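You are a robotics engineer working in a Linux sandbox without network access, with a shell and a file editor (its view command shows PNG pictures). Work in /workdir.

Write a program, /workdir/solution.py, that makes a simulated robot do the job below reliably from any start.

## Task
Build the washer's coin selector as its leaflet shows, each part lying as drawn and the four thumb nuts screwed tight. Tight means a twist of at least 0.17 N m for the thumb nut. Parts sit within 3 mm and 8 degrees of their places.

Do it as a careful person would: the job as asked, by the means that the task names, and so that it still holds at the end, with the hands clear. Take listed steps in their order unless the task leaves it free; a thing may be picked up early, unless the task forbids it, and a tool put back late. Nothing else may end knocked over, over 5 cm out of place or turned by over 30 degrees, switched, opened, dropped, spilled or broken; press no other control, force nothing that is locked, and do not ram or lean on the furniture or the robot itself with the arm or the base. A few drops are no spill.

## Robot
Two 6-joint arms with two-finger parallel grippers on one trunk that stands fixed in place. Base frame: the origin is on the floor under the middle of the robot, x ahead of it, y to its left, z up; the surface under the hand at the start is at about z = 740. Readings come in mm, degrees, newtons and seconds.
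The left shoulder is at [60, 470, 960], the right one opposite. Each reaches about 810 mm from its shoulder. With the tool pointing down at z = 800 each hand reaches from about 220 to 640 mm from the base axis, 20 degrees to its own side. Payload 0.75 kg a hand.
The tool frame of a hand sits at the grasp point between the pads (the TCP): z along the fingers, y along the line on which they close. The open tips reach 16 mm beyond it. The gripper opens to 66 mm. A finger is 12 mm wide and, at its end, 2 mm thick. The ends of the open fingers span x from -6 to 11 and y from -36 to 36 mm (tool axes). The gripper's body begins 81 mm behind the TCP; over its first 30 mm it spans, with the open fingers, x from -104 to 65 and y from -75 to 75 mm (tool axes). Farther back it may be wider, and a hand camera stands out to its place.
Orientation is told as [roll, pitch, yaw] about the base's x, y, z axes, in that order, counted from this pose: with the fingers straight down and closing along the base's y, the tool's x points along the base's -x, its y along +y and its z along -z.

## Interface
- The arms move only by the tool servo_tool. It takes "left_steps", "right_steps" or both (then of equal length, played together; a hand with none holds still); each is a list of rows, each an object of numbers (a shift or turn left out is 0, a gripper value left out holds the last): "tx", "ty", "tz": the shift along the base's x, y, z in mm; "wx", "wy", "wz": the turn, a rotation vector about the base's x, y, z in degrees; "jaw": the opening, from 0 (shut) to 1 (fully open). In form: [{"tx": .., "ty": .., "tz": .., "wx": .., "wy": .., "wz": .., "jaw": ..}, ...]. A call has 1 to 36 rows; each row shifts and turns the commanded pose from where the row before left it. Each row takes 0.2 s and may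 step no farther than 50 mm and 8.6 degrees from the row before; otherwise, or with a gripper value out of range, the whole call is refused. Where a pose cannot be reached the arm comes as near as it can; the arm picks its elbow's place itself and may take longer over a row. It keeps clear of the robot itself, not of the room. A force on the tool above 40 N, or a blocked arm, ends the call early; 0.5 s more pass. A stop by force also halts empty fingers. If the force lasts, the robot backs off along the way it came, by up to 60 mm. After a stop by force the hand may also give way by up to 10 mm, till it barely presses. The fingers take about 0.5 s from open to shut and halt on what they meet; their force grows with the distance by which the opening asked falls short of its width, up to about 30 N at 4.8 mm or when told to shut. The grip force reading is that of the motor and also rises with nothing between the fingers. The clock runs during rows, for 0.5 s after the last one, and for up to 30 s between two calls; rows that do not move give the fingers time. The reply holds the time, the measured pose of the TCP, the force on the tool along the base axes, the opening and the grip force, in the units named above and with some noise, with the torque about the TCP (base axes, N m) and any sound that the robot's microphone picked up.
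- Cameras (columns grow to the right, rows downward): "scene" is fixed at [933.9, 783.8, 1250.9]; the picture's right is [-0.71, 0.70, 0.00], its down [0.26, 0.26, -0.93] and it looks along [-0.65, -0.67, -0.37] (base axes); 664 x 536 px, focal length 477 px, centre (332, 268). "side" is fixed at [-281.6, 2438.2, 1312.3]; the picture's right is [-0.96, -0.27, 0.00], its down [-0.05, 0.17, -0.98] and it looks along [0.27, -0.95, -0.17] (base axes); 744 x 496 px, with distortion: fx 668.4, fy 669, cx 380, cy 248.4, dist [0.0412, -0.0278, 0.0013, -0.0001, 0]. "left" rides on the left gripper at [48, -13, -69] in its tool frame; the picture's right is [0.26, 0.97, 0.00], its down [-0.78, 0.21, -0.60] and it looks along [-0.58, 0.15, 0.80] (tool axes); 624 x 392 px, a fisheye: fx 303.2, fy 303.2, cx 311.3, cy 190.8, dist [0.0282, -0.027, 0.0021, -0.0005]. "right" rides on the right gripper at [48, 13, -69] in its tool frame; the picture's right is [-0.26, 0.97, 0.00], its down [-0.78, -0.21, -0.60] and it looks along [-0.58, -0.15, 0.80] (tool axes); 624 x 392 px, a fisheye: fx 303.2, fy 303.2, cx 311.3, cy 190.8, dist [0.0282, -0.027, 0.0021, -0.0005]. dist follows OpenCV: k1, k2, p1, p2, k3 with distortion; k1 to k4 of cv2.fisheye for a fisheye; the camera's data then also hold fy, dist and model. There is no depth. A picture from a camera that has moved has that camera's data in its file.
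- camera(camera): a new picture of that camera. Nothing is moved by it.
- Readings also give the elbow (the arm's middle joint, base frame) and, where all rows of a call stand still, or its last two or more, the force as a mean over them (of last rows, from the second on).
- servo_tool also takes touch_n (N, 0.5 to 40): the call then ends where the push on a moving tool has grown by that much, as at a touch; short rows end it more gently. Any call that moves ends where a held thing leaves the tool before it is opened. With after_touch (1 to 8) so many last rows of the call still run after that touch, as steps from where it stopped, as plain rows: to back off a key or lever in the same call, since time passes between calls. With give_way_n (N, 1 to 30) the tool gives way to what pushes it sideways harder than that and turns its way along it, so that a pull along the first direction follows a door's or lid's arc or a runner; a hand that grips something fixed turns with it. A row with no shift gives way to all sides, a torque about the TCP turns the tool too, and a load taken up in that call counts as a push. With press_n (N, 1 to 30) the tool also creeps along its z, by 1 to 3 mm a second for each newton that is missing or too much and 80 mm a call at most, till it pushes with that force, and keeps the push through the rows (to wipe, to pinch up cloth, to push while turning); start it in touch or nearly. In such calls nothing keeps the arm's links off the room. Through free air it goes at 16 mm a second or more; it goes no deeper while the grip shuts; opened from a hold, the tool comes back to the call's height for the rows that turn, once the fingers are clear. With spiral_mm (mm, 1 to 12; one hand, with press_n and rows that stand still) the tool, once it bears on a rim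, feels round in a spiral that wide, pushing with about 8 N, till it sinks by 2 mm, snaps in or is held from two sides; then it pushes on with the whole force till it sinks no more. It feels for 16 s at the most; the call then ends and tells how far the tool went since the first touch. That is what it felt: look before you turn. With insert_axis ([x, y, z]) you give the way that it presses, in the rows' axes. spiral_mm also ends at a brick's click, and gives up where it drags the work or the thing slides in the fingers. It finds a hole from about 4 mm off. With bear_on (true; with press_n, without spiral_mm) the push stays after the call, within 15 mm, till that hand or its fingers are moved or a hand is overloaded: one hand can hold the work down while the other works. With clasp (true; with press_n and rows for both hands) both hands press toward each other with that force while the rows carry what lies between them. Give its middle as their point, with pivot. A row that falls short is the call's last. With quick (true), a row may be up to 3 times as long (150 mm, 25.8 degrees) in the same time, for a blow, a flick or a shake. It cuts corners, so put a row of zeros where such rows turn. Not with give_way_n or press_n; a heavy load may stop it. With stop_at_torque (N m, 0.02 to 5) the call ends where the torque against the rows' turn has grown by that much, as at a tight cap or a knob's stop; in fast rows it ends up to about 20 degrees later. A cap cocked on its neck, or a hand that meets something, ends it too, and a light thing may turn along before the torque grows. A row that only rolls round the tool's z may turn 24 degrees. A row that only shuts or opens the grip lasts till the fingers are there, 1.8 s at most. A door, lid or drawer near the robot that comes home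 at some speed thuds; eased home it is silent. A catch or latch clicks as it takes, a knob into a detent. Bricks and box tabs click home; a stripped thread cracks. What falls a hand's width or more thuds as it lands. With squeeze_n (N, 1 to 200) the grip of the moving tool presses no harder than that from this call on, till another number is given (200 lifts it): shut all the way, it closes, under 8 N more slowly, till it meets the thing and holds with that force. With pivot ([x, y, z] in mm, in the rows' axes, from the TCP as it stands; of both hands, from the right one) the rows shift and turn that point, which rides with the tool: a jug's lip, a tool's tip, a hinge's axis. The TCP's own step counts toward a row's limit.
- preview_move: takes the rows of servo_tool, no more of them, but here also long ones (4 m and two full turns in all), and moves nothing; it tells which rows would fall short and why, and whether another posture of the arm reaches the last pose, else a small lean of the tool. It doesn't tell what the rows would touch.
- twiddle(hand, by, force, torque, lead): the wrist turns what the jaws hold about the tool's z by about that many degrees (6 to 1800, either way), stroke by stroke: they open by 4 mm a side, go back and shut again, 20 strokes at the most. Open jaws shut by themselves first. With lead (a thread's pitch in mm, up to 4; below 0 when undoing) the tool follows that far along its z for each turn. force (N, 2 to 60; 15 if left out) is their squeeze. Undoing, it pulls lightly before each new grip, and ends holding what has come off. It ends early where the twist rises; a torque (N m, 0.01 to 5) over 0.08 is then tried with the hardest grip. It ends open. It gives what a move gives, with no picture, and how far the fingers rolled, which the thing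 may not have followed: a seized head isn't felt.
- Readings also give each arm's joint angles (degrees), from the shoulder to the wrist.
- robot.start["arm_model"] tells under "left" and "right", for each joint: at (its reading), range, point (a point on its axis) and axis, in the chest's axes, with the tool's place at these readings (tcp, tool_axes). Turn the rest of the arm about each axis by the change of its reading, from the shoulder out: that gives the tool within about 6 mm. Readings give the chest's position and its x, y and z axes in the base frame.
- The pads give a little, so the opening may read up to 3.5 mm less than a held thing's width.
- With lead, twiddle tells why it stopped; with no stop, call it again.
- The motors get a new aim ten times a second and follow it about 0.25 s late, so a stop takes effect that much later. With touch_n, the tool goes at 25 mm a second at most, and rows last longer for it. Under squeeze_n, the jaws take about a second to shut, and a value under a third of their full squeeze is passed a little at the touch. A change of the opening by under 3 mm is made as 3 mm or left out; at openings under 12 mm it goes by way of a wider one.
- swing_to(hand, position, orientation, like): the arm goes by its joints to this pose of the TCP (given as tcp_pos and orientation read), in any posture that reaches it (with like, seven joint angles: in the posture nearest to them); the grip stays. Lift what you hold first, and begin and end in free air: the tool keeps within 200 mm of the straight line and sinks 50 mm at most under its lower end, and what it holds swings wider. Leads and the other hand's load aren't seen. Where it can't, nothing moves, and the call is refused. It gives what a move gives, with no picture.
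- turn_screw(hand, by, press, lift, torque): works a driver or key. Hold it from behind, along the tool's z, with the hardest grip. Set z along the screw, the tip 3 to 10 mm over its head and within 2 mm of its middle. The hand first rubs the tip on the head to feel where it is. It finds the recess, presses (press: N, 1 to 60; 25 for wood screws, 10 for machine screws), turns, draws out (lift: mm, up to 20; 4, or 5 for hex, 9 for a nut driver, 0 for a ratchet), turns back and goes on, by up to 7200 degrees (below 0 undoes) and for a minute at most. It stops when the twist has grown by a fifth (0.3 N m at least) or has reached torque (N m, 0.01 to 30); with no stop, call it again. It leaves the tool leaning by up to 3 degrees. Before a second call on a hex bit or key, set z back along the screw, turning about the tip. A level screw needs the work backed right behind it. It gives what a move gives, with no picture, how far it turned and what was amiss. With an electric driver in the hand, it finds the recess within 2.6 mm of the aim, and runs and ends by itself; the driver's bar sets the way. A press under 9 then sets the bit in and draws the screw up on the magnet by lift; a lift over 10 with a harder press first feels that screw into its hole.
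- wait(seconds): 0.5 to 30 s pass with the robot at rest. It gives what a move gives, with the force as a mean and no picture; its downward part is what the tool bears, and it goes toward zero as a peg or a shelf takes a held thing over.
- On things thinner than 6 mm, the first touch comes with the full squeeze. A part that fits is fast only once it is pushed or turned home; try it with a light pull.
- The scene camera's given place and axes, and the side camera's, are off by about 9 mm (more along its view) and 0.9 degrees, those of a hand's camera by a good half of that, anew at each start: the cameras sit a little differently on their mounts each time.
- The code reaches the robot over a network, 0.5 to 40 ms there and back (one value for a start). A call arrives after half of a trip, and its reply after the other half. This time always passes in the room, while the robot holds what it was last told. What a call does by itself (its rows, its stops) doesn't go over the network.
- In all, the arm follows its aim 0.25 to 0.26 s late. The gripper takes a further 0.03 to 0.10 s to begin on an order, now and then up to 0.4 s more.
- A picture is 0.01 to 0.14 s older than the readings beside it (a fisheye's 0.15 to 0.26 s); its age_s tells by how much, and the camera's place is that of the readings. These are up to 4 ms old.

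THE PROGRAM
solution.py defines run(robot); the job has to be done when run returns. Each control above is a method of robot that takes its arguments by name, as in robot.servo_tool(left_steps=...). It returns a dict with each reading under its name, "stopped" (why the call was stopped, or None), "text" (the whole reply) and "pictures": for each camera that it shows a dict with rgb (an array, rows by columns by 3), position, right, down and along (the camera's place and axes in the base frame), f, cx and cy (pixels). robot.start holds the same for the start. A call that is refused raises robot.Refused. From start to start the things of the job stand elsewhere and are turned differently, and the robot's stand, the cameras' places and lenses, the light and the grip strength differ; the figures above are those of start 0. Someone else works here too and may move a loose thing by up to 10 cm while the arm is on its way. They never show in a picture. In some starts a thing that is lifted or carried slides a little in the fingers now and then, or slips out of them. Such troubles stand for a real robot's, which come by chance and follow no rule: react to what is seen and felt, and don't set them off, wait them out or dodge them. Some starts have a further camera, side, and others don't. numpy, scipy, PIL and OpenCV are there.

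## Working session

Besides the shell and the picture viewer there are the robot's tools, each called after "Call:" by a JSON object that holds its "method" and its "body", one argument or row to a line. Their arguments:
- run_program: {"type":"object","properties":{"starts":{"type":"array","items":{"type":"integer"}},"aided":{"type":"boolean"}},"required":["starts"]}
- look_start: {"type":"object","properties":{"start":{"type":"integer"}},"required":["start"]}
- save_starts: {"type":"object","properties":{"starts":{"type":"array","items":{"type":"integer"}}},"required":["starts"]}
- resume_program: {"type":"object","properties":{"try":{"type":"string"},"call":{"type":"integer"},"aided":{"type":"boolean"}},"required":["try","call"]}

Start 0 reads:
time_s: 0.0
left_tcp_pos: [336.1, 107.2, 996.9]
left_orientation: [0.8, 0.6, -0.2]
left_force: [0.0, -0.7, 0.4]
left_wrist_torque: [0.0, 0.01, -0.01]
left_grip_width: 66.0
left_finger_force: 0.0
left_joint angles: [52.7, 20.3, 0.0, 74.3, 0.0, 86.4, 52.5]
left_elbow: [157.0, 342.9, 1221.1]
right_tcp_pos: [310.2, -169.0, 1063.1]
right_orientation: [-0.7, 0.6, 0.2]
right_force: [-0.4, -0.7, -0.3]
right_wrist_torque: [0.0, -0.06, 0.02]
right_grip_width: 66.0
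right_finger_force: 0.1
right_joint angles: [50.3, 6.8, 0.0, 80.9, 0.0, 93.2, 50.0]
right_elbow: [121.0, -396.7, 1251.0]
chest position: [0.1, 0.2, 959.9]
chest axes: [[1.0, 0.0, 0.0], [0.0, 1.0, 0.0], [0.0, 0.0, 1.0]]
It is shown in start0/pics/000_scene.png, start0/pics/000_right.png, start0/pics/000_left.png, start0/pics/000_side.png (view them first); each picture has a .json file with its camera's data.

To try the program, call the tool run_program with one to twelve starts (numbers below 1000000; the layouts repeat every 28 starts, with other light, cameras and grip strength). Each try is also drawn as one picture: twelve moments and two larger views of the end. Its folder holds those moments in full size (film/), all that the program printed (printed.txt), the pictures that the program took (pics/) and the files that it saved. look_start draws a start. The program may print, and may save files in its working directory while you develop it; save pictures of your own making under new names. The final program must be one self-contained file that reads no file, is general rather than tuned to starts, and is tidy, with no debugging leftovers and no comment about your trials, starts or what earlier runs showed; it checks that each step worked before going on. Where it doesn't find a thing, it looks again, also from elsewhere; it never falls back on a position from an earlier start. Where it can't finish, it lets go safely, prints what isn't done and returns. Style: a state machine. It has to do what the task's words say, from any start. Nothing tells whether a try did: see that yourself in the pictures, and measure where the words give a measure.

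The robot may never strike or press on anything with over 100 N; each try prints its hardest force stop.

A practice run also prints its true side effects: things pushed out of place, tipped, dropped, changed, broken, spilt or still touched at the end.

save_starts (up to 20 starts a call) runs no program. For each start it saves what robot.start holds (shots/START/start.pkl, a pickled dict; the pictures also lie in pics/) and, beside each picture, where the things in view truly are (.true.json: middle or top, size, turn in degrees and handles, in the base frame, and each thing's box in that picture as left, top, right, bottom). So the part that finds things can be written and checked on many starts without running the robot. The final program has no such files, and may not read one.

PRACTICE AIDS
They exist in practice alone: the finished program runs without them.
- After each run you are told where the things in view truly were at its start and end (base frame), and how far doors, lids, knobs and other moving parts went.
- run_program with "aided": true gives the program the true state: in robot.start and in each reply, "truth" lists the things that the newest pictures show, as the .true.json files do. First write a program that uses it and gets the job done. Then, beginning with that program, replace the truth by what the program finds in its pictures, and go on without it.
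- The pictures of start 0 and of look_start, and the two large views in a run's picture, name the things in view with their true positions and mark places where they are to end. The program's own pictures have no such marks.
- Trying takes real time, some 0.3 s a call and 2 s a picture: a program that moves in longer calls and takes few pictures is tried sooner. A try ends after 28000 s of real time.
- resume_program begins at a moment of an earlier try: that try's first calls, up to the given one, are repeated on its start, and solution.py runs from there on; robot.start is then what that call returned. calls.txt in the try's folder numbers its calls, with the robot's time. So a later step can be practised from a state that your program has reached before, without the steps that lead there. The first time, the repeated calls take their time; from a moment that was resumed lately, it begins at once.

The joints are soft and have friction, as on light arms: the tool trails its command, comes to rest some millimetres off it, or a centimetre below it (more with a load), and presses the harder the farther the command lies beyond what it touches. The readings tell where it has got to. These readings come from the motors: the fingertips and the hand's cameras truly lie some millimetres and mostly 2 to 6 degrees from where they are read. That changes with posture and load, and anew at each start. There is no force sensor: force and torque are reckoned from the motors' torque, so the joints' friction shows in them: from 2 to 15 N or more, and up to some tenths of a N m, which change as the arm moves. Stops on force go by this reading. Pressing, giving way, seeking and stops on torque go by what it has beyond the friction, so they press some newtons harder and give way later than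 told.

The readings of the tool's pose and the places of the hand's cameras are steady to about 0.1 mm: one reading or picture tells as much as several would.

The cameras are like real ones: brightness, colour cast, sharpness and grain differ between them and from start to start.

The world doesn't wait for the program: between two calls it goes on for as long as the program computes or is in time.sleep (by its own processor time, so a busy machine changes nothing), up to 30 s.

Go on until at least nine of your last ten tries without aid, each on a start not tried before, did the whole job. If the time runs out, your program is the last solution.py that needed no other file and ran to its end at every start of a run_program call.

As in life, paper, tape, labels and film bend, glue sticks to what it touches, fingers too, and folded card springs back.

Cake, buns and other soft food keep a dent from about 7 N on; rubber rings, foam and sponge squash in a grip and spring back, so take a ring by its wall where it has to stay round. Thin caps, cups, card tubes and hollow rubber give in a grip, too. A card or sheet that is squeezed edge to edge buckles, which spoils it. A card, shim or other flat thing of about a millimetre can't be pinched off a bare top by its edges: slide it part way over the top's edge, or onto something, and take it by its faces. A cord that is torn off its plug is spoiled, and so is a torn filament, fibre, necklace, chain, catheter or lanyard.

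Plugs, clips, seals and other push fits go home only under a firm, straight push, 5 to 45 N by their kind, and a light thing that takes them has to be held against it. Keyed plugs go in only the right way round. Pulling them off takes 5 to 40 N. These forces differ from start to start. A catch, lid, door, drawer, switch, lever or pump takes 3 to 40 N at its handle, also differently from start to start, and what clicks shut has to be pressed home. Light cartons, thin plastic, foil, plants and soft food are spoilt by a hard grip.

```bash
cd /workdir; ls -laR . | head -50; cat start0/pics/*.json; nproc; free -g; python3 -c "import numpy, scipy, cv2, PIL; print(numpy.__version__, scipy.__version__, cv2.__version__, PIL.__version__)"; python3 --version; pip list 2>/dev/null
```

```text
.:
total 16
drwxr-xr-x  4 agent agent 4096 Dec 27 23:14 .
drwxr-xr-x 22 root  root  4096 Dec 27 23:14 ..
drwxr-xr-x  2 agent agent 4096 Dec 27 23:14 pics
drwxr-xr-x  3 agent agent 4096 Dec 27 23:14 start0

./pics:
total 8
drwxr-xr-x 2 agent agent 4096 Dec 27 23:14 .
drwxr-xr-x 4 agent agent 4096 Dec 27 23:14 ..

./start0:
total 12
drwxr-xr-x 3 agent agent 4096 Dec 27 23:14 .
drwxr-xr-x 4 agent agent 4096 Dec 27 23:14 ..
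drwxr-xr-x 2 agent agent 4096 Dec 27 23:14 pics

./start0/pics:
total 1856
drwxr-xr-x 2 agent agent   4096 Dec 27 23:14 .
drwxr-xr-x 3 agent agent   4096 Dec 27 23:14 ..
-rw-r--r-- 1 agent agent    270 Jan  1  1970 000_left.json
-rw-r--r-- 1 agent agent 336622 Jan  1  1970 000_left.png
-rw-r--r-- 1 agent agent    275 Jan  1  1970 000_right.json
-rw-r--r-- 1 agent agent 394921 Jan  1  1970 000_right.png
-rw-r--r-- 1 agent agent    196 Jan  1  1970 000_scene.json
-rw-r--r-- 1 agent agent 575332 Jan  1  1970 000_scene.png
-rw-r--r-- 1 agent agent    277 Jan  1  1970 000_side.json
-rw-r--r-- 1 agent agent 558463 Jan  1  1970 000_side.png
{"position": [289.4, 94.9, 1066.4], "right": [-0.2541, 0.967, 0.0165], "down": [0.7817, 0.1954, 0.5922], "along": [0.5695, 0.1634, -0.8056], "f": 303.2, "cx": 311.3, "cy": 190.8, "fy": 303.2, "dist": [0.0282, -0.027, 0.0021, -0.0005], "model": "fisheye", "age_s": 0.185}{"position": [262.4, -155.6, 1132.9], "right": [0.2514, 0.9679, -0.0129], "down": [0.7824, -0.1953, 0.5912], "along": [0.5697, -0.1587, -0.8064], "f": 303.2, "cx": 311.3, "cy": 190.8, "fy": 303.2, "dist": [0.0282, -0.027, 0.0021, -0.0005], "model": "fisheye", "age_s": 0.215}{"position": [933.9, 783.8, 1250.9], "right": [-0.7148, 0.6993, 0.0], "down": [0.2558, 0.2615, -0.9307], "along": [-0.6508, -0.6653, -0.3658], "f": 477.4, "cx": 332.0, "cy": 268.0, "age_s": 0.053}{"position": [-281.6, 2438.2, 1312.3], "right": [-0.9617, -0.2741, 0.0], "down": [-0.0476, 0.1671, -0.9848], "along": [0.2699, -0.9471, -0.1738], "f": 668.4, "cx": 380.0, "cy": 248.4, "fy": 669.0, "dist": [0.0412, -0.0278, 0.0013, -0.0001, 0], "model": "radial", "age_s": 0.04}2
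               total        used        free      shared  buff/cache   available
Mem:               3           0           3           0           0           3
Swap:              0           0           0
2.3.5 1.16.1 4.12.0 12.3.0
Python 3.13.15
```

View /workdir/start0/pics/000_scene.png

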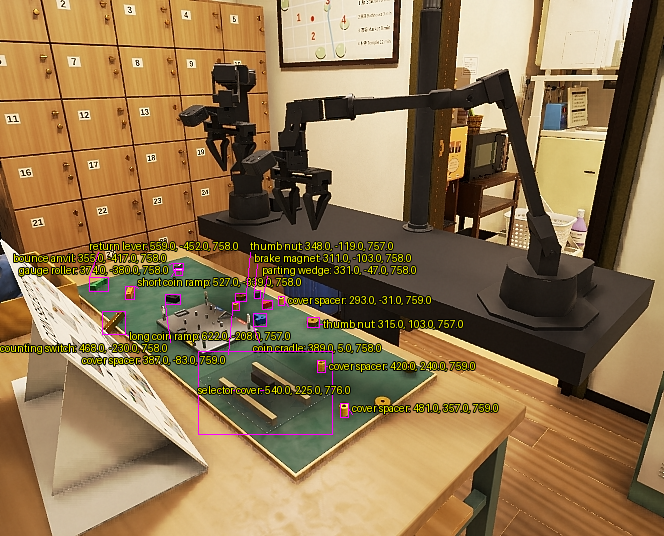

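View /workdir/start0/pics/000_right.png

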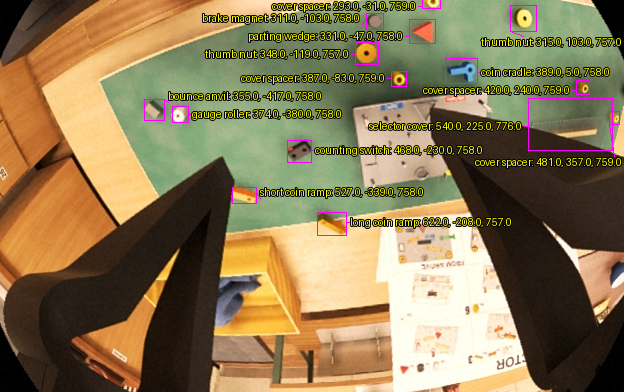

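View /workdir/start0/pics/000_left.png

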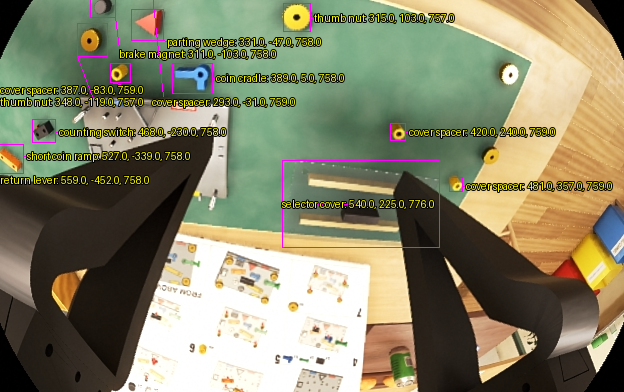

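View /workdir/start0/pics/000_side.png

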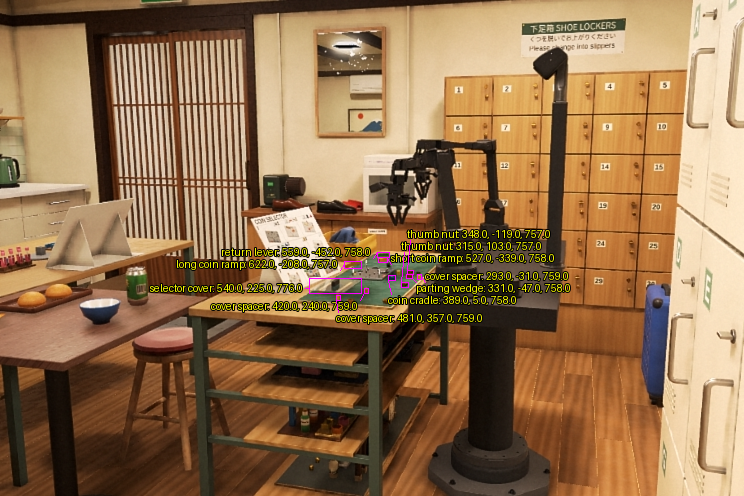

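Call:
{"method": "save_starts", "body": {
  "starts": [0,1,2,3,4,5,6,7,8,9,10,11,12,13,14,15,16,17,18,19]
}}

```text
shots/0: start.pkl, pics/000_scene.true.json, pics/000_right.true.json, pics/000_left.true.json, pics/000_side.true.json
shots/1: start.pkl, pics/000_scene.true.json, pics/000_right.true.json, pics/000_left.true.json, pics/000_side.true.json
shots/2: start.pkl, pics/000_scene.true.json, pics/000_right.true.json, pics/000_left.true.json, pics/000_side.true.json
shots/3: start.pkl, pics/000_scene.true.json, pics/000_right.true.json, pics/000_left.true.json, pics/000_side.true.json
shots/4: start.pkl, pics/000_scene.true.json, pics/000_right.true.json, pics/000_left.true.json, pics/000_side.true.json
shots/5: start.pkl, pics/000_scene.true.json, pics/000_right.true.json, pics/000_left.true.json, pics/000_side.true.json
shots/6: start.pkl, pics/000_scene.true.json, pics/000_right.true.json, pics/000_left.true.json, pics/000_side.true.json
shots/7: start.pkl, pics/000_scene.true.json, pics/000_right.true.json, pics/000_left.true.json, pics/000_side.true.json
shots/8: start.pkl, pics/000_scene.true.json, pics/000_right.true.json, pics/000_left.true.json, pics/000_side.true.json
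shots/9: start.pkl, pics/000_scene.true.json, pics/000_right.true.json, pics/000_left.true.json, pics/000_side.true.json
shots/10: start.pkl, pics/000_scene.true.json, pics/000_right.true.json, pics/000_left.true.json, pics/000_side.true.json
shots/11: start.pkl, pics/000_scene.true.json, pics/000_right.true.json, pics/000_left.true.json, pics/000_side.true.json
shots/12: start.pkl, pics/000_scene.true.json, pics/000_right.true.json, pics/000_left.true.json, pics/000_side.true.json
shots/13: start.pkl, pics/000_scene.true.json, pics/000_right.true.json, pics/000_left.true.json, pics/000_side.true.json
shots/14: start.pkl, pics/000_scene.true.json, pics/000_right.true.json, pics/000_left.true.json, pics/000_side.true.json
shots/15: start.pkl, pics/000_scene.true.json, pics/000_right.true.json, pics/000_left.true.json, pics/000_side.true.json
shots/16: start.pkl, pics/000_scene.true.json, pics/000_right.true.json, pics/000_left.true.json, pics/000_side.true.json
shots/17: start.pkl, pics/000_scene.true.json, pics/000_right.true.json, pics/000_left.true.json, pics/000_side.true.json
shots/18: start.pkl, pics/000_scene.true.json, pics/000_right.true.json, pics/000_left.true.json, pics/000_side.true.json
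shots/19: start.pkl, pics/000_scene.true.json, pics/000_right.true.json, pics/000_left.true.json, pics/000_side.true.json
```

Call:
{"method": "look_start", "body": {
  "start": 1
}}

```text
time_s: 0.0
left_tcp_pos: [334.3, 114.0, 1016.8]
left_orientation: [0.7, 0.5, -0.3]
left_force: [0.6, -0.6, 0.6]
left_wrist_torque: [0.06, 0.01, 0.01]
left_grip_width: 66.0
left_finger_force: 0.1
left_joint angles: [52.4, 18.7, 0.0, 73.0, 0.0, 89.2, 52.1]
left_elbow: [152.9, 349.1, 1225.0]
right_tcp_pos: [319.6, -148.3, 1009.0]
right_orientation: [-0.6, 0.6, 0.2]
right_force: [-0.1, 0.1, -0.6]
right_wrist_torque: [-0.04, 0.0, 0.02]
right_grip_width: 66.0
right_finger_force: 0.0
right_joint angles: [51.0, 11.5, 0.0, 84.9, 0.2, 84.5, 50.7]
right_elbow: [133.9, -378.1, 1242.1]
chest position: [0.0, 0.1, 960.2]
chest axes: [[1.0, 0.0, 0.0], [0.0, 1.0, 0.0], [0.0, 0.0, 1.0]]
head pan, tilt: [4.6, 47.7]
pictures: runs/002_start1/pics/000_scene.png, runs/002_start1/pics/000_right.png, runs/002_start1/pics/000_left.png, runs/002_start1/pics/000_side.png
```

```bash
cd /workdir; ls -R shots/0 runs; cat shots/0/pics/000_scene.true.json; echo; python3 -c "
import pickle
s=pickle.load(open('shots/0/start.pkl','rb'))
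for k,v in s.items():
    if k!='pictures': print(k,':',v)
    else:
        for c,p in v.items(): print(c,{a:(b if a!='rgb' else b.shape) for a,b in p.items()})
"
```

```text
runs:
002_start1

runs/002_start1:
pics

runs/002_start1/pics:
000_left.json
000_left.png
000_right.json
000_right.png
000_scene.json
000_scene.png
000_side.json
000_side.png

shots/0:
pics
start.pkl

shots/0/pics:
000_left.json
000_left.png
000_left.true.json
000_right.json
000_right.png
000_right.true.json
000_scene.json
000_scene.png
000_scene.true.json
000_side.json
000_side.png
000_side.true.json
{"time_s": 0.0, "things": [{"name": "long coin ramp", "centre": [622.0, -208.0, 757.0], "size": [68.0, 12.0, 14.0], "yaw": -151.0, "tilt": 18, "foot_top_z": [740.0, 773.0], "box": [102, 311, 125, 334]}, {"name": "short coin ramp", "centre": [527.0, -339.0, 758.0], "size": [48.0, 12.0, 14.0], "yaw": 58.0, "tilt": 0, "foot_top_z": [751.0, 765.0], "box": [125, 286, 134, 299]}, {"name": "parting wedge", "centre": [331.0, -47.0, 758.0], "size": [26.0, 24.0, 14.0], "yaw": 175.0, "tilt": 0, "foot_top_z": [751.0, 765.0], "box": [262, 300, 272, 309]}, {"name": "brake magnet", "centre": [311.0, -103.0, 758.0], "size": [16.0, 16.0, 14.0], "yaw": 92.0, "tilt": 0, "foot_top_z": [751.0, 765.0], "box": [254, 290, 260, 298]}, {"name": "gauge roller", "centre": [374.0, -380.0, 758.0], "size": [18.0, 18.0, 14.0], "yaw": -147.0, "tilt": 0, "foot_top_z": [751.0, 765.0], "box": [175, 268, 182, 275]}, {"name": "bounce anvil", "centre": [355.0, -417.0, 758.0], "size": [14.0, 22.0, 14.0], "yaw": 120.0, "tilt": 0, "foot_top_z": [751.0, 765.0], "box": [173, 263, 183, 270]}, {"name": "coin cradle", "centre": [389.0, 5.0, 758.0], "size": [36.0, 25.0, 14.0], "yaw": -87.0, "tilt": 0, "foot_top_z": [751.0, 765.0], "box": [253, 313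, 266, 326]}, {"name": "return lever", "centre": [559.0, -452.0, 758.0], "size": [58.0, 20.0, 14.0], "yaw": -147.0, "tilt": 0, "foot_top_z": [751.0, 765.0], "box": [89, 277, 108, 291]}, {"name": "counting switch", "centre": [468.0, -230.0, 758.0], "size": [30.0, 19.0, 14.0], "yaw": 111.0, "tilt": 0, "foot_top_z": [751.0, 765.0], "box": [165, 294, 180, 304]}, {"name": "selector cover", "centre": [540.0, 225.0, 776.0], "size": [194.0, 134.0, 22.0], "yaw": -90.0, "tilt": 0, "foot_top_z": [765.0, 787.0], "box": [199, 352, 331, 434]}, {"name": "cover spacer", "centre": [387.0, -83.0, 759.0], "size": [14.0, 14.0, 16.0], "yaw": -69.0, "tilt": 0, "foot_top_z": [751.0, 767.0], "box": [232, 302, 239, 310]}, {"name": "cover spacer", "centre": [293.0, -31.0, 759.0], "size": [14.0, 14.0, 16.0], "yaw": -106.0, "tilt": 0, "foot_top_z": [751.0, 767.0], "box": [278, 296, 284, 305]}, {"name": "cover spacer", "centre": [420.0, 240.0, 759.0], "size": [14.0, 14.0, 16.0], "yaw": -90.0, "tilt": 0, "foot_top_z": [751.0, 767.0], "box": [317, 360, 325, 372]}, {"name": "cover spacer", "centre": [481.0, 357.0, 759.0], "size": [14.0, 14.0, 16.0], "yaw": 135.0, "tilt": 0, "foot_top_z": [751.0, 767.0], "box": [340, 403, 348, 417]}, {"name": "thumb nut", "centre": [315.0, 103.0, 757.0], "size": [25.0, 25.0, 13.0], "yaw": -174.0, "tilt": 0, "foot_top_z": [751.0, 764.0], "box": [307, 317, 319, 327]}, {"name": "thumb nut", "centre": [348.0, -119.0, 757.0], "size": [25.0, 25.0, 13.0], "yaw": -95.0, "tilt": 0, "foot_top_z": [751.0, 764.0], "box": [235, 293, 246, 301]}]}
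stopped : None
text : time_s: 0.0
left_tcp_pos: [336.1, 107.2, 996.9]
left_orientation: [0.8, 0.6, -0.2]
left_force: [0.0, -0.7, 0.4]
left_wrist_torque: [0.0, 0.01, -0.01]
left_grip_width: 66.0
left_finger_force: 0.0
left_joint angles: [52.7, 20.3, 0.0, 74.3, 0.0, 86.4, 52.5]
left_elbow: [157.0, 342.9, 1221.1]
right_tcp_pos: [310.2, -169.0, 1063.1]
right_orientation: [-0.7, 0.6, 0.2]
right_force: [-0.4, -0.7, -0.3]
right_wrist_torque: [0.0, -0.06, 0.02]
right_grip_width: 66.0
right_finger_force: 0.1
right_joint angles: [50.3, 6.8, 0.0, 80.9, 0.0, 93.2, 50.0]
right_elbow: [121.0, -396.7, 1251.0]
chest position: [0.1, 0.2, 959.9]
chest axes: [[1.0, 0.0, 0.0], [0.0, 1.0, 0.0], [0.0, 0.0, 1.0]]
time_s : 0.0
left_tcp_pos : [336.1, 107.2, 996.9]
left_orientation : [0.8, 0.6, -0.2]
left_force : [0.0, -0.7, 0.4]
left_wrist_torque : [0.0, 0.01, -0.01]
left_grip_width : 66.0
left_finger_force : 0.0
left_joint angles : [52.7, 20.3, 0.0, 74.3, 0.0, 86.4, 52.5]
left_elbow : [157.0, 342.9, 1221.1]
right_tcp_pos : [310.2, -169.0, 1063.1]
right_orientation : [-0.7, 0.6, 0.2]
right_force : [-0.4, -0.7, -0.3]
right_wrist_torque : [0.0, -0.06, 0.02]
right_grip_width : 66.0
right_finger_force : 0.1
right_joint angles : [50.3, 6.8, 0.0, 80.9, 0.0, 93.2, 50.0]
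right_elbow : [121.0, -396.7, 1251.0]
chest position : [0.1, 0.2, 959.9]
chest axes : [[1.0, 0.0, 0.0], [0.0, 1.0, 0.0], [0.0, 0.0, 1.0]]
scene {'position': array([ 933.9,  783.8, 1250.9]), 'right': array([-0.7148,  0.6993,  0.    ]), 'down': array([ 0.2558,  0.2615, -0.9307]), 'along': array([-0.6508, -0.6653, -0.3658]), 'f': 477.4, 'cx': 332.0, 'cy': 268.0, 'age_s': 0.053, 'rgb': (536, 664, 3)}
right {'position': array([ 262.4, -155.6, 1132.9]), 'right': array([ 0.2514,  0.9679, -0.0129]), 'down': array([ 0.7824, -0.1953,  0.5912]), 'along': array([ 0.5697, -0.1587, -0.8064]), 'f': 303.2, 'cx': 311.3, 'cy': 190.8, 'fy': 303.2, 'dist': array([ 0.0282, -0.027 ,  0.0021, -0.0005]), 'model': 'fisheye', 'age_s': 0.215, 'rgb': (392, 624, 3)}
left {'position': array([ 289.4,   94.9, 1066.4]), 'right': array([-0.2541,  0.967 ,  0.0165]), 'down': array([0.7817, 0.1954, 0.5922]), 'along': array([ 0.5695,  0.1634, -0.8056]), 'f': 303.2, 'cx': 311.3, 'cy': 190.8, 'fy': 303.2, 'dist': array([ 0.0282, -0.027 ,  0.0021, -0.0005]), 'model': 'fisheye', 'age_s': 0.185, 'rgb': (392, 624, 3)}
side {'position': array([-281.6, 2438.2, 1312.3]), 'right': array([-0.9617, -0.2741,  0.    ]), 'down': array([-0.0476,  0.1671, -0.9848]), 'along': array([ 0.2699, -0.9471, -0.1738]), 'f': 668.4, 'cx': 380.0, 'cy': 248.4, 'fy': 669.0, 'dist': array([ 0.0412, -0.0278,  0.0013, -0.0001,  0.    ]), 'model': 'radial', 'age_s': 0.04, 'rgb': (496, 744, 3)}
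arm_model : {'left': {'at': [52.72, 20.35, 0.0, 74.27, 0.01, 86.37, 52.48], 'range': [[-175.0, 175.0], [-104.0, 70.0], [0.0, 0.0], [2.0, 178.0], [-175.0, 175.0], [-105.0, 126.0], [-175.0, 175.0]], 'point': [[60.0, 470.0, -48.0], [60.0, 470.0, 0.0], [60.0, 470.0, 0.0], [157.0, 342.6, 260.6], [277.8, 183.9, 244.5], [338.1, 104.6, 236.4], [337.0, 106.1, 131.7]], 'axis': [[0.0, 0.0, -1.0], [0.7957, 0.6057, 0.0], [0.0, 0.0, 0.0], [0.7957, 0.6057, 0.0], [-0.6038, 0.7931, 0.0805], [0.7957, 0.6057, -0.0002], [0.0105, -0.0135, 0.9999]], 'slides': [False, False, False, False, False, False, False], 'tcp': [336.1, 107.3, 36.7], 'tool_axes': [[-0.9999, 0.0033, 0.0098], [0.0034, 0.9999, 0.0135], [-0.0097, 0.0135, -0.9999]]}, 'right': {'at': [50.27, 6.81, 0.0, 80.88, 0.03, 93.19, 50.04], 'range': [[-175.0, 175.0], [-104.0, 70.0], [0.0, 0.0], [2.0, 178.0], [-175.0, 175.0], [-105.0, 126.0], [-175.0, 175.0]], 'point': [[60.0, -470.0, -48.1], [60.0, -470.0, 0.0], [60.0, -470.0, 0.0], [120.5, -397.2, 290.8], [248.3, -243.5, 298.8], [312.1, -166.6, 302.9], [311.0, -167.8, 198.1]], 'axis': [[0.0, 0.0, 1.0], [-0.7691, 0.6391, 0.0], [0.0, 0.0, 0.0], [-0.7691, 0.6391, 0.0], [0.6386, 0.7685, 0.0402], [-0.7691, 0.6391, 0.0006], [-0.0104, -0.0116, -0.9999]], 'slides': [False, False, False, False, False, False, False], 'tcp': [310.1, -168.9, 103.1], 'tool_axes': [[-0.9999, -0.0033, 0.0097], [-0.0034, 0.9999, -0.0115], [-0.0096, -0.0116, -0.9999]]}}
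```

View /workdir/runs/002_start1/pics/000_scene.png

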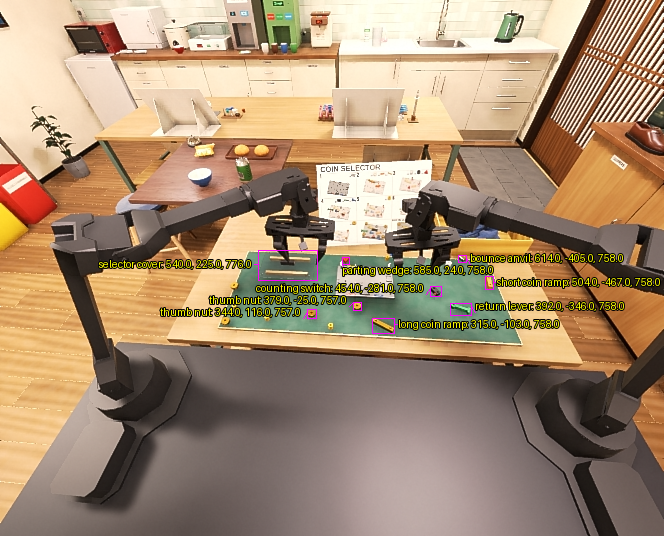

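```bash
cd /workdir; cat > truth_tab.py <<'E'
import json,glob,pickle,sys,numpy as np
for s in range(28):
    try: st=pickle.load(open(f'shots/{s}/start.pkl','rb'))
    except: continue
    T={}
    for f in glob.glob(f'shots/{s}/pics/*.true.json'):
        for t in json.load(open(f))['things']:
            T[(t['name'],tuple(t['centre']))]=t
    print('==',s,'chest',st['chest position'],st['chest axes'][0],'scene',st['pictures']['scene']['position'],list(st['pictures']), st['pictures']['left']['rgb'].shape, st['pictures']['left']['f'],st['pictures']['left'].get('model'), st['left_tcp_pos'],st['right_tcp_pos'])
    print('  ','; '.join(f"{k[0].split()[-1] if 'ramp' not in k[0] else k[0].split()[0]} {int(k[1][0])},{int(k[1][1])},{int(k[1][2])} y{int(t['yaw'])}"+(f" T{t['tilt']}" if t['tilt'] else '') for k,t in sorted(T.items())))
E
python3 truth_tab.py
```

```text
== 0 chest [0.1, 0.2, 959.9] [1.0, 0.0, 0.0] scene [ 933.9  783.8 1250.9] ['scene', 'right', 'left', 'side'] (392, 624, 3) 303.2 fisheye [336.1, 107.2, 996.9] [310.2, -169.0, 1063.1]
   anvil 355,-417,758 y120; magnet 311,-103,758 y92; cradle 389,5,758 y-87; switch 468,-230,758 y111; spacer 293,-31,759 y-106; spacer 387,-83,759 y-69; spacer 420,240,759 y-90; spacer 481,357,759 y135; roller 374,-380,758 y-147; long 622,-208,757 y-151 T18; wedge 331,-47,758 y175; lever 559,-452,758 y-147; cover 540,225,776 y-90; short 527,-339,758 y58; nut 315,103,757 y-174; nut 348,-119,757 y-95
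== 1 chest [0.0, 0.1, 960.2] [1.0, 0.0, 0.0] scene [-119.7    7.1 1495.8] ['scene', 'right', 'left', 'side'] (392, 624, 3) 303.2 fisheye [334.3, 114.0, 1016.8] [319.6, -148.3, 1009.0]
   anvil 614,-405,758 y-53; magnet 469,-201,758 y117; cradle 634,-164,751 y95 T90; switch 454,-281,758 y30; spacer 302,53,759 y-133; spacer 320,252,759 y-3; spacer 355,366,759 y124; spacer 599,-133,759 y-42; roller 583,-350,758 y83; long 315,-103,758 y-119; wedge 585,24,758 y-28; lever 392,-346,758 y68; cover 540,225,776 y-90; short 504,-467,758 y173; nut 344,116,757 y28; nut 379,-25,757 y-122
== 2 chest [0.0, 0.2, 959.8] [1.0, 0.0, 0.0] scene [1068.5   91.9 1508.5] ['scene', 'right', 'left', 'side'] (392, 624, 3) 303.2 fisheye [316.2, 157.2, 1024.6] [282.4, -58.5, 1082.3]
   anvil 604,-325,758 y7; magnet 382,122,758 y68; cradle 486,-136,758 y71; switch 382,-61,758 y99; spacer 318,357,759 y-116; spacer 356,165,759 y114; spacer 374,384,759 y149; spacer 642,302,748 y-126; roller 572,-319,758 y10; long 341,4,758 y4; wedge 640,-127,746 y-92 T90; lever 316,-248,758 y77; cover 540,325,776 y-90; short 407,-255,758 y27; nut 361,84,757 y-88; nut 417,178,757 y-68
== 3 chest [-0.3, -0.0, 959.9] [1.0, 0.0, 0.0] scene [-117.1   -8.1 1499.8] ['scene', 'right', 'left', 'side'] (392, 624, 3) 303.2 fisheye [315.6, 158.7, 1074.9] [323.0, -142.0, 1017.0]
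   anvil 595,-396,758 y-147; magnet 392,-271,758 y-93; cradle 632,-159,750 y-69 T34; switch 371,-52,758 y-107; spacer 315,292,759 y80; spacer 377,30,759 y-170; spacer 431,324,759 y-104; spacer 604,-60,759 y-84; roller 548,-427,758 y-70; long 575,-198,758 y-74; wedge 327,-170,758 y104; lever 427,-410,758 y169; cover 540,225,776 y-90; short 510,-510,746 y176 T90; nut 307,54,757 y1; nut 579,88,757 y-111
== 4 chest [-0.0, -0.0, 960.0] [1.0, 0.0004, 0.0] scene [  58.4 2048.1 1244.1] ['scene', 'right', 'left', 'side'] (392, 624, 3) 303.2 fisheye [332.0, 254.3, 1081.4] [348.1, -50.8, 980.0]
   anvil 608,-298,758 y-138; magnet 382,-46,758 y162; cradle 389,17,758 y-74; switch 587,-19,758 y23; spacer 295,82,759 y128; spacer 306,155,759 y52; spacer 396,564,746 y2 T90; spacer 420,390,759 y-90; roller 372,-225,758 y-149; long 614,76,758 y30; wedge 364,174,758 y-8; lever 514,-250,758 y-16; cover 540,375,776 y-90; short 417,-317,758 y-4; nut 379,358,757 y73; nut 632,240,748 y5 T20
== 5 chest [-0.1, -0.0, 959.9] [1.0, 0.0, 0.0] scene [-115.4    7.2 1502.7] ['scene', 'right', 'left', 'side'] (392, 624, 3) 303.2 fisheye [311.0, 167.7, 1070.1] [268.0, -107.2, 1074.4]
   anvil 569,-372,758 y-16; magnet 546,-80,758 y-85; cradle 634,-136,747 y-96; switch 472,-203,758 y-118; spacer 299,-20,759 y-136; spacer 311,320,759 y139; spacer 342,52,759 y156; spacer 390,397,759 y-113; roller 598,-251,758 y-14; long 369,-147,758 y-145; wedge 313,111,758 y136; lever 613,-328,758 y96; cover 540,325,776 y-90; short 396,-284,758 y169; nut 383,84,757 y161; nut 385,152,757 y37
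== 6 chest [0.1, -0.0, 959.9] [1.0, 0.0, 0.0] scene [-120.8   -5.1 1493.8] ['scene', 'right', 'left', 'side'] (392, 624, 3) 303.2 fisheye [330.0, 126.0, 1030.7] [265.1, -112.8, 1081.7]
   anvil 439,-396,758 y-125; magnet 366,-78,758 y166; cradle 621,-162,758 y160; switch 522,-129,758 y-29; spacer 380,136,759 y-117; spacer 388,440,759 y0; spacer 410,308,759 y35; spacer 565,120,759 y66; roller 620,-383,758 y23; long 524,-256,758 y-101; wedge 345,-128,758 y90; lever 351,-301,758 y-53; cover 590,275,776 y-90; short 592,-445,758 y151; nut 421,-20,757 y124; nut 642,67,757 y167
== 7 chest [0.2, 0.1, 960.1] [1.0, 0.0, 0.0] scene [-116.7   15.2 1502.1] ['scene', 'right', 'left', 'side'] (392, 624, 3) 303.2 fisheye [312.0, 166.6, 1072.6] [269.0, -104.7, 1074.2]
   anvil 543,-325,758 y16; magnet 420,-205,758 y129; cradle 320,174,758 y170; switch 591,-38,758 y-106; spacer 304,322,759 y-84; spacer 396,388,759 y-57; spacer 520,-83,759 y99; spacer 582,171,759 y91; roller 385,-295,758 y-17; long 340,-104,758 y-5; wedge 636,141,746 y-69 T90; lever 319,-265,758 y-99; cover 540,325,776 y-90; short 424,-272,758 y-91; nut 297,89,757 y70; nut 675,306,746 y154
== 8 chest [-0.1, 0.1, 960.0] [1.0, 0.0, 0.0] scene [-1.3370e+02  6.0000e-01  1.4786e+03] ['scene', 'right', 'left', 'side'] (392, 624, 3) 303.2 fisheye [338.9, 244.1, 1055.5] [346.0, -59.7, 960.1]
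   anvil 573,-356,758 y-119; magnet 599,-142,758 y-115; cradle 324,-210,758 y-79; switch 497,-137,758 y-36; spacer 348,-36,759 y27; spacer 388,346,759 y-177; spacer 451,512,746 y-2 T90; spacer 604,204,759 y40; roller 417,-284,758 y50; long 651,148,747 y-119; wedge 294,-10,758 y124; lever 347,-285,758 y23; cover 540,325,776 y-90; short 464,-345,758 y-15; nut 420,209,757 y-164; nut 447,-95,757 y-67
== 9 chest [-0.1, -0.1, 960.2] [1.0, 0.0, 0.0] scene [ 872.9  752.4 1750.7] ['scene', 'right', 'left', 'side'] (392, 624, 3) 303.2 fisheye [312.6, 164.8, 1075.6] [380.3, -169.7, 961.2]
   anvil 541,-311,758 y-45; magnet 618,122,758 y-152 T17; cradle 653,-123,747 y63; switch 318,-202,758 y-142; spacer 304,282,759 y17; spacer 353,284,759 y100; spacer 374,464,759 y-125; spacer 420,340,759 y-90; roller 635,-301,749 y-89 T90; long 519,-134,758 y26; wedge 336,109,758 y90; lever 448,-356,758 y75; cover 540,325,776 y-90; short 374,-313,758 y-131; nut 298,60,757 y83; nut 339,37,757 y5
== 10 chest [0.1, -0.0, 960.0] [1.0, 0.0, 0.0] scene [ 934.9  827.1 1277.4] ['scene', 'right', 'left', 'side'] (392, 624, 3) 303.2 fisheye [340.1, 92.5, 1042.5] [295.4, -194.3, 1090.8]
   anvil 527,-444,758 y-79; magnet 326,-309,758 y154; cradle 398,-200,758 y33; switch 435,-253,758 y-159; spacer 382,258,759 y-48; spacer 386,366,759 y20; spacer 612,63,759 y69; spacer 655,74,748 y29; roller 377,-395,758 y-116; long 644,-140,747 y91; wedge 374,-259,758 y-64; lever 416,-366,758 y83; cover 540,225,776 y-90; short 565,-371,758 y38; nut 315,54,757 y33; nut 379,-46,757 y34
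== 11 chest [0.0, 0.2, 960.0] [1.0, 0.0004, 0.0] scene [-1.1750e+02 -3.0000e-01  1.4984e+03] ['scene', 'right', 'left', 'side'] (392, 624, 3) 303.2 fisheye [326.7, 134.2, 1002.5] [375.2, -181.3, 992.6]
   anvil 485,-323,758 y-2; magnet 642,-161,747 y76; cradle 641,121,751 y114 T90; switch 465,-195,758 y-136; spacer 294,255,759 y-146; spacer 399,307,759 y115; spacer 401,464,759 y-37; spacer 420,340,759 y-90; roller 426,-318,758 y-180; long 613,-177,758 y89; wedge 564,-118,758 y-5; lever 338,-245,758 y-119; cover 540,325,776 y-90; short 443,-272,758 y-45; nut 355,259,757 y11; nut 573,192,757 y55
== 12 chest [-0.1, -0.1, 959.9] [1.0, 0.0, 0.0] scene [1205.5 1048.9 1592.3] ['scene', 'right', 'left', 'side'] (392, 624, 3) 303.2 fisheye [348.0, 288.5, 1059.6] [351.5, -26.9, 982.1]
   anvil 360,-302,758 y-44; magnet 566,-152,758 y-62; cradle 299,-21,758 y90; switch 311,33,758 y-131; spacer 329,-81,759 y-78; spacer 375,329,759 y123; spacer 444,242,759 y52; spacer 450,384,759 y-49; roller 322,-260,758 y-148; long 622,174,756 y43 T19; wedge 631,36,752 y116 T26; lever 424,-242,758 y23; cover 540,325,776 y-90; short 505,-251,758 y-113; nut 346,-41,757 y16; nut 384,291,757 y93
== 13 chest [-0.2, 0.1, 960.0] [1.0, 0.0, 0.0] scene [-1.3090e+02  1.0000e-01  1.4816e+03] ['scene', 'right', 'left', 'side'] (392, 624, 3) 303.2 fisheye [355.0, 220.2, 1064.5] [266.1, -111.7, 1067.1]
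   anvil 524,-375,758 y44; magnet 387,-57,758 y52; cradle 643,-174,747 y10; switch 403,-177,758 y15; spacer 318,243,759 y-27; spacer 329,458,759 y102; spacer 427,324,759 y-146; spacer 607,118,759 y-146; roller 479,-380,758 y-22; long 335,-52,758 y-114; wedge 582,-110,758 y-175; lever 409,-300,758 y-170; cover 540,325,776 y-90; short 604,-297,758 y-115; nut 308,126,757 y-122; nut 365,19,757 y-143
== 14 chest [0.1, -0.1, 960.0] [1.0, 0.0, 0.0] scene [1039.2  277.8 1420.9] ['scene', 'right', 'left', 'side'] (392, 624, 3) 303.2 fisheye [282.2, 59.5, 1057.8] [259.5, -127.8, 1081.6]
   anvil 533,-378,758 y-41; magnet 614,-274,758 y75; cradle 605,-227,758 y-57; switch 558,-282,758 y67; spacer 338,-5,759 y-31; spacer 382,-20,759 y-114; spacer 390,408,746 y-177 T90; spacer 444,257,759 y-55; roller 472,-385,758 y-12; long 411,-285,758 y-150; wedge 302,-274,758 y-164; lever 633,-431,749 y90 T90; cover 540,225,776 y-90; short 357,-414,758 y114; nut 291,89,757 y101; nut 349,194,757 y-15
== 15 chest [0.1, -0.0, 959.9] [1.0, 0.0, 0.0] scene [-127.   -13.3 1487.1] ['scene', 'right', 'left', 'side'] (392, 624, 3) 303.2 fisheye [282.5, 57.9, 1074.3] [356.8, -217.0, 1068.9]
   anvil 394,-449,758 y-163; magnet 388,-65,758 y97; cradle 563,-310,758 y-7; switch 301,-151,758 y-73; spacer 295,303,759 y-56; spacer 341,368,759 y82; spacer 390,47,759 y-172; spacer 446,211,759 y-143; roller 388,-374,758 y121; long 642,-233,753 y-29 T11; wedge 317,-8,758 y-132; lever 606,-397,758 y124; cover 540,225,776 y-90; short 507,-365,758 y159; nut 355,-105,757 y92; nut 587,19,757 y-143
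== 16 chest [-0.2, 0.0, 959.9] [1.0, 0.0, 0.0] scene [-129.4   17.1 1485.2] ['scene', 'right', 'left', 'side'] (392, 624, 3) 303.2 fisheye [373.7, 245.0, 1017.5] [282.1, -60.9, 1042.3]
   anvil 359,-282,758 y-32; magnet 536,-201,758 y104; cradle 353,182,758 y74; switch 525,-102,758 y-148; spacer 296,372,759 y-38; spacer 365,472,759 y-78; spacer 395,95,759 y-60; spacer 597,-43,759 y153; roller 450,-253,758 y106; long 612,81,758 y140; wedge 638,-125,747 y-16; lever 502,-364,758 y-7; cover 540,325,776 y-90; short 445,-313,758 y-100; nut 319,103,757 y-27; nut 416,215,757 y78
== 17 chest [-0.1, -0.0, 959.9] [1.0, 0.0, 0.0] scene [-136.5    1.6 1476.2] ['scene', 'right', 'left', 'side'] (392, 624, 3) 303.2 fisheye [374.6, 184.5, 1012.4] [330.8, -121.1, 1016.8]
   anvil 414,-261,758 y151; magnet 633,28,747 y89; cradle 344,4,758 y163; switch 642,-169,749 y-91 T90; spacer 286,141,759 y141; spacer 326,65,759 y178; spacer 387,328,759 y64; spacer 426,513,746 y1 T90; roller 490,-346,758 y91; long 385,-156,758 y28; wedge 327,114,758 y114; lever 353,-299,758 y-179; cover 540,325,776 y-90; short 328,-242,758 y-171; nut 348,-98,757 y-15; nut 372,163,757 y-52
== 18 chest [0.0, 0.0, 959.9] [1.0, 0.0, 0.0] scene [1048.6 1207.1 1872.6] ['scene', 'right', 'left', 'side'] (392, 624, 3) 303.2 fisheye [342.6, 239.5, 1076.8] [339.4, -92.4, 999.7]
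   anvil 640,-296,758 y-96; magnet 410,-29,758 y46; cradle 479,-153,758 y82; switch 434,43,758 y123; spacer 357,325,759 y-22; spacer 380,38,759 y102; spacer 457,-69,759 y61; spacer 467,482,759 y-12; roller 580,-243,758 y-36; long 614,-92,758 y-177; wedge 633,40,758 y-130; lever 372,-248,758 y149; cover 590,325,776 y-90; short 594,-380,758 y133; nut 421,270,757 y171; nut 436,95,757 y-130
== 19 chest [0.0, -0.0, 960.1] [1.0, 0.0, 0.0] scene [1058.8 -395.9 1505.1] ['scene', 'right', 'left', 'side'] (392, 624, 3) 303.2 fisheye [345.6, 68.9, 1036.6] [312.2, -164.0, 1049.2]
   anvil 593,-477,758 y-138; magnet 424,-240,758 y-2; cradle 649,-300,747 y-67; switch 304,-7,758 y-154; spacer 289,155,759 y-133; spacer 397,176,759 y-162; spacer 451,164,759 y-15; spacer 505,307,759 y-132; roller 476,-402,758 y-31; long 372,-182,758 y46; wedge 351,-324,758 y-10; lever 405,-467,758 y140; cover 540,175,776 y-90; short 535,-512,758 y134; nut 293,68,757 y92; nut 378,-15,757 y-21
```

Call:
{"method": "save_starts", "body": {
  "starts": [20,21,22,23,24,25,26,27]
}}

```text
shots/20: start.pkl, pics/000_scene.true.json, pics/000_right.true.json, pics/000_left.true.json, pics/000_side.true.json
shots/21: start.pkl, pics/000_scene.true.json, pics/000_right.true.json, pics/000_left.true.json, pics/000_side.true.json
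shots/22: start.pkl, pics/000_scene.true.json, pics/000_right.true.json, pics/000_left.true.json, pics/000_side.true.json
shots/23: start.pkl, pics/000_scene.true.json, pics/000_right.true.json, pics/000_left.true.json, pics/000_side.true.json
shots/24: start.pkl, pics/000_scene.true.json, pics/000_right.true.json, pics/000_left.true.json, pics/000_side.true.json
shots/25: start.pkl, pics/000_scene.true.json, pics/000_right.true.json, pics/000_left.true.json, pics/000_side.true.json
shots/26: start.pkl, pics/000_scene.true.json, pics/000_right.true.json, pics/000_left.true.json, pics/000_side.true.json
shots/27: start.pkl, pics/000_scene.true.json, pics/000_right.true.json, pics/000_left.true.json, pics/000_side.true.json
```

```bash
cd /workdir; python3 truth_tab.py | tail -16; python3 - <<'E'
import cv2,numpy as np
ims=[]
for s in range(12):
    a=cv2.imread(f'shots/{s}/pics/000_scene.png'); 
    a=cv2.resize(a,(498,402),interpolation=cv2.INTER_AREA); cv2.putText(a,str(s),(5,25),0,0.8,(0,0,255),2); ims.append(a)
cv2.imwrite('pics/m1.png',np.vstack([np.hstack(ims[i*4:i*4+4]) for i in range(3)]))
E
```

```text
== 20 chest [-0.1, 0.0, 959.9] [1.0, 0.0, 0.0] scene [ 869.5  905.1 1333.4] ['scene', 'right', 'left', 'side'] (392, 624, 3) 303.2 fisheye [343.8, 76.4, 980.4] [401.3, -356.0, 1009.7]
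   anvil 595,-452,758 y-96; magnet 304,-191,758 y-28; cradle 312,-42,758 y-22; switch 382,-341,758 y162; spacer 287,288,759 y-12; spacer 374,-71,759 y29; spacer 385,-133,759 y57; spacer 404,261,759 y-31; roller 444,-489,758 y-64; long 601,-234,758 y39; wedge 316,-349,758 y-107; lever 351,-412,758 y-159; cover 540,175,776 y-90; short 585,-496,758 y3; nut 639,-89,746 y-92; nut 644,78,746 y97
== 21 chest [0.1, -0.1, 960.1] [1.0, 0.0, 0.0] scene [1222.8  924.1 1415.5] ['scene', 'right', 'left', 'side'] (392, 624, 3) 303.2 fisheye [314.2, 162.2, 1087.6] [271.2, -97.8, 1060.6]
   anvil 442,-341,758 y89; magnet 633,-184,747 y8; cradle 591,-301,758 y82; switch 381,32,758 y94; spacer 389,256,759 y149; spacer 396,-37,759 y-70; spacer 407,386,759 y-156; spacer 506,78,759 y-42; roller 419,-459,758 y-172; long 626,-123,755 y128 T19; wedge 371,-224,758 y-13; lever 487,-502,757 y22 T31; cover 540,225,776 y-90; short 357,-418,758 y-139; nut 337,-8,757 y176; nut 376,-156,757 y-147
== 22 chest [0.0, -0.1, 959.9] [1.0, 0.0, 0.0] scene [-128.3   -8.3 1484.9] ['scene', 'right', 'left', 'side'] (392, 624, 3) 303.2 fisheye [350.9, 26.6, 1007.9] [365.6, -304.7, 1011.8]
   anvil 459,-463,758 y100; magnet 585,-239,758 y-113; cradle 529,-351,758 y156; switch 651,-282,747 y67; spacer 288,156,759 y-2; spacer 387,-171,759 y141; spacer 391,310,746 y1 T90; spacer 589,-71,759 y141; roller 395,-473,758 y36; long 611,-139,758 y-158; wedge 660,-76,747 y-18; lever 632,-475,749 y82 T90; cover 540,125,776 y-90; short 502,-539,758 y168; nut 313,-250,757 y-135; nut 323,-151,757 y-108
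== 23 chest [-0.3, -0.1, 959.9] [1.0, 0.0, 0.0] scene [-125.3   -7.  1488.2] ['scene', 'right', 'left', 'side'] (392, 624, 3) 303.2 fisheye [337.1, 103.6, 1006.8] [374.2, -182.9, 1004.6]
   anvil 417,-304,758 y-49; magnet 610,77,747 y99; cradle 550,-111,758 y-176; switch 445,-198,758 y-136; spacer 297,359,759 y12; spacer 299,159,759 y2; spacer 300,68,759 y17; spacer 370,290,759 y-90; roller 370,-413,758 y-2; long 351,-216,758 y148; wedge 581,-43,747 y37; lever 435,-443,758 y-49; cover 490,275,776 y-90; short 390,-358,758 y-62; nut 273,245,757 y-117; nut 293,-66,757 y-68
== 24 chest [0.0, -0.0, 959.9] [1.0, 0.0, 0.0] scene [1032.2  483.7 1306.4] ['scene', 'right', 'left', 'side'] (392, 624, 3) 303.2 fisheye [329.0, 127.9, 999.0] [372.4, -187.6, 991.6]
   anvil 504,-498,758 y15 T17; magnet 640,-177,747 y-90; cradle 305,-285,758 y47; switch 665,-236,747 y-179; spacer 396,235,759 y5; spacer 406,366,759 y-80; spacer 412,77,759 y-40; spacer 445,163,759 y8; roller 611,-418,758 y-88; long 353,-90,758 y-47; wedge 389,-306,758 y102; lever 388,-421,758 y-125; cover 540,225,776 y-90; short 602,-453,758 y175; nut 317,39,757 y100; nut 580,18,757 y-100
== 25 chest [-0.0, 0.0, 960.1] [1.0, 0.0, 0.0] scene [-125.9    5.3 1487.4] ['scene', 'right', 'left', 'side'] (392, 624, 3) 303.2 fisheye [371.4, 190.6, 1018.3] [281.3, -64.2, 1085.5]
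   anvil 578,-322,758 y-43; magnet 428,-128,758 y8; cradle 445,138,758 y-50; switch 346,-44,758 y4; spacer 300,-43,759 y11; spacer 300,273,759 y95; spacer 424,411,759 y134; spacer 599,12,759 y78; roller 399,-378,758 y65; long 364,49,758 y149; wedge 518,-268,758 y160; lever 387,-302,758 y69; cover 540,275,776 y-90; short 317,-324,758 y-152; nut 324,217,757 y-82; nut 611,96,757 y-34
== 26 chest [0.1, -0.1, 960.1] [1.0, 0.0004, 0.0] scene [-134.7   11.3 1478.6] ['scene', 'right', 'left', 'side'] (392, 624, 3) 303.2 fisheye [420.8, 251.5, 984.5] [271.4, -98.8, 1071.0]
   anvil 471,-352,758 y-71; magnet 667,-133,747 y63; cradle 466,-202,758 y-75; switch 321,-113,758 y-141; spacer 420,340,759 y-90; spacer 449,425,759 y99; spacer 521,203,759 y-7; spacer 633,37,748 y-49; roller 353,-243,758 y31; long 604,-132,758 y24; wedge 591,136,758 y-41; lever 566,-326,758 y-116; cover 540,325,776 y-90; short 512,-306,758 y-55; nut 290,70,757 y73; nut 429,-107,757 y72
== 27 chest [-0.3, 0.0, 960.0] [1.0, 0.0, 0.0] scene [-135.1   -4.2 1477.5] ['scene', 'right', 'left', 'side'] (392, 624, 3) 303.2 fisheye [334.7, 110.4, 985.0] [399.3, -222.7, 1000.9]
   anvil 429,-403,758 y-87; magnet 274,-98,758 y48; cradle 536,136,758 y16; switch 552,-60,758 y137; spacer 276,104,759 y-80; spacer 278,336,759 y-150; spacer 341,48,759 y52; spacer 580,314,748 y81; roller 382,-412,758 y34; long 396,-207,758 y-164; wedge 602,-231,747 y23; lever 321,-342,758 y-7; cover 490,275,776 y-90; short 521,-389,758 y-32; nut 307,-24,757 y89; nut 333,150,757 y86
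```

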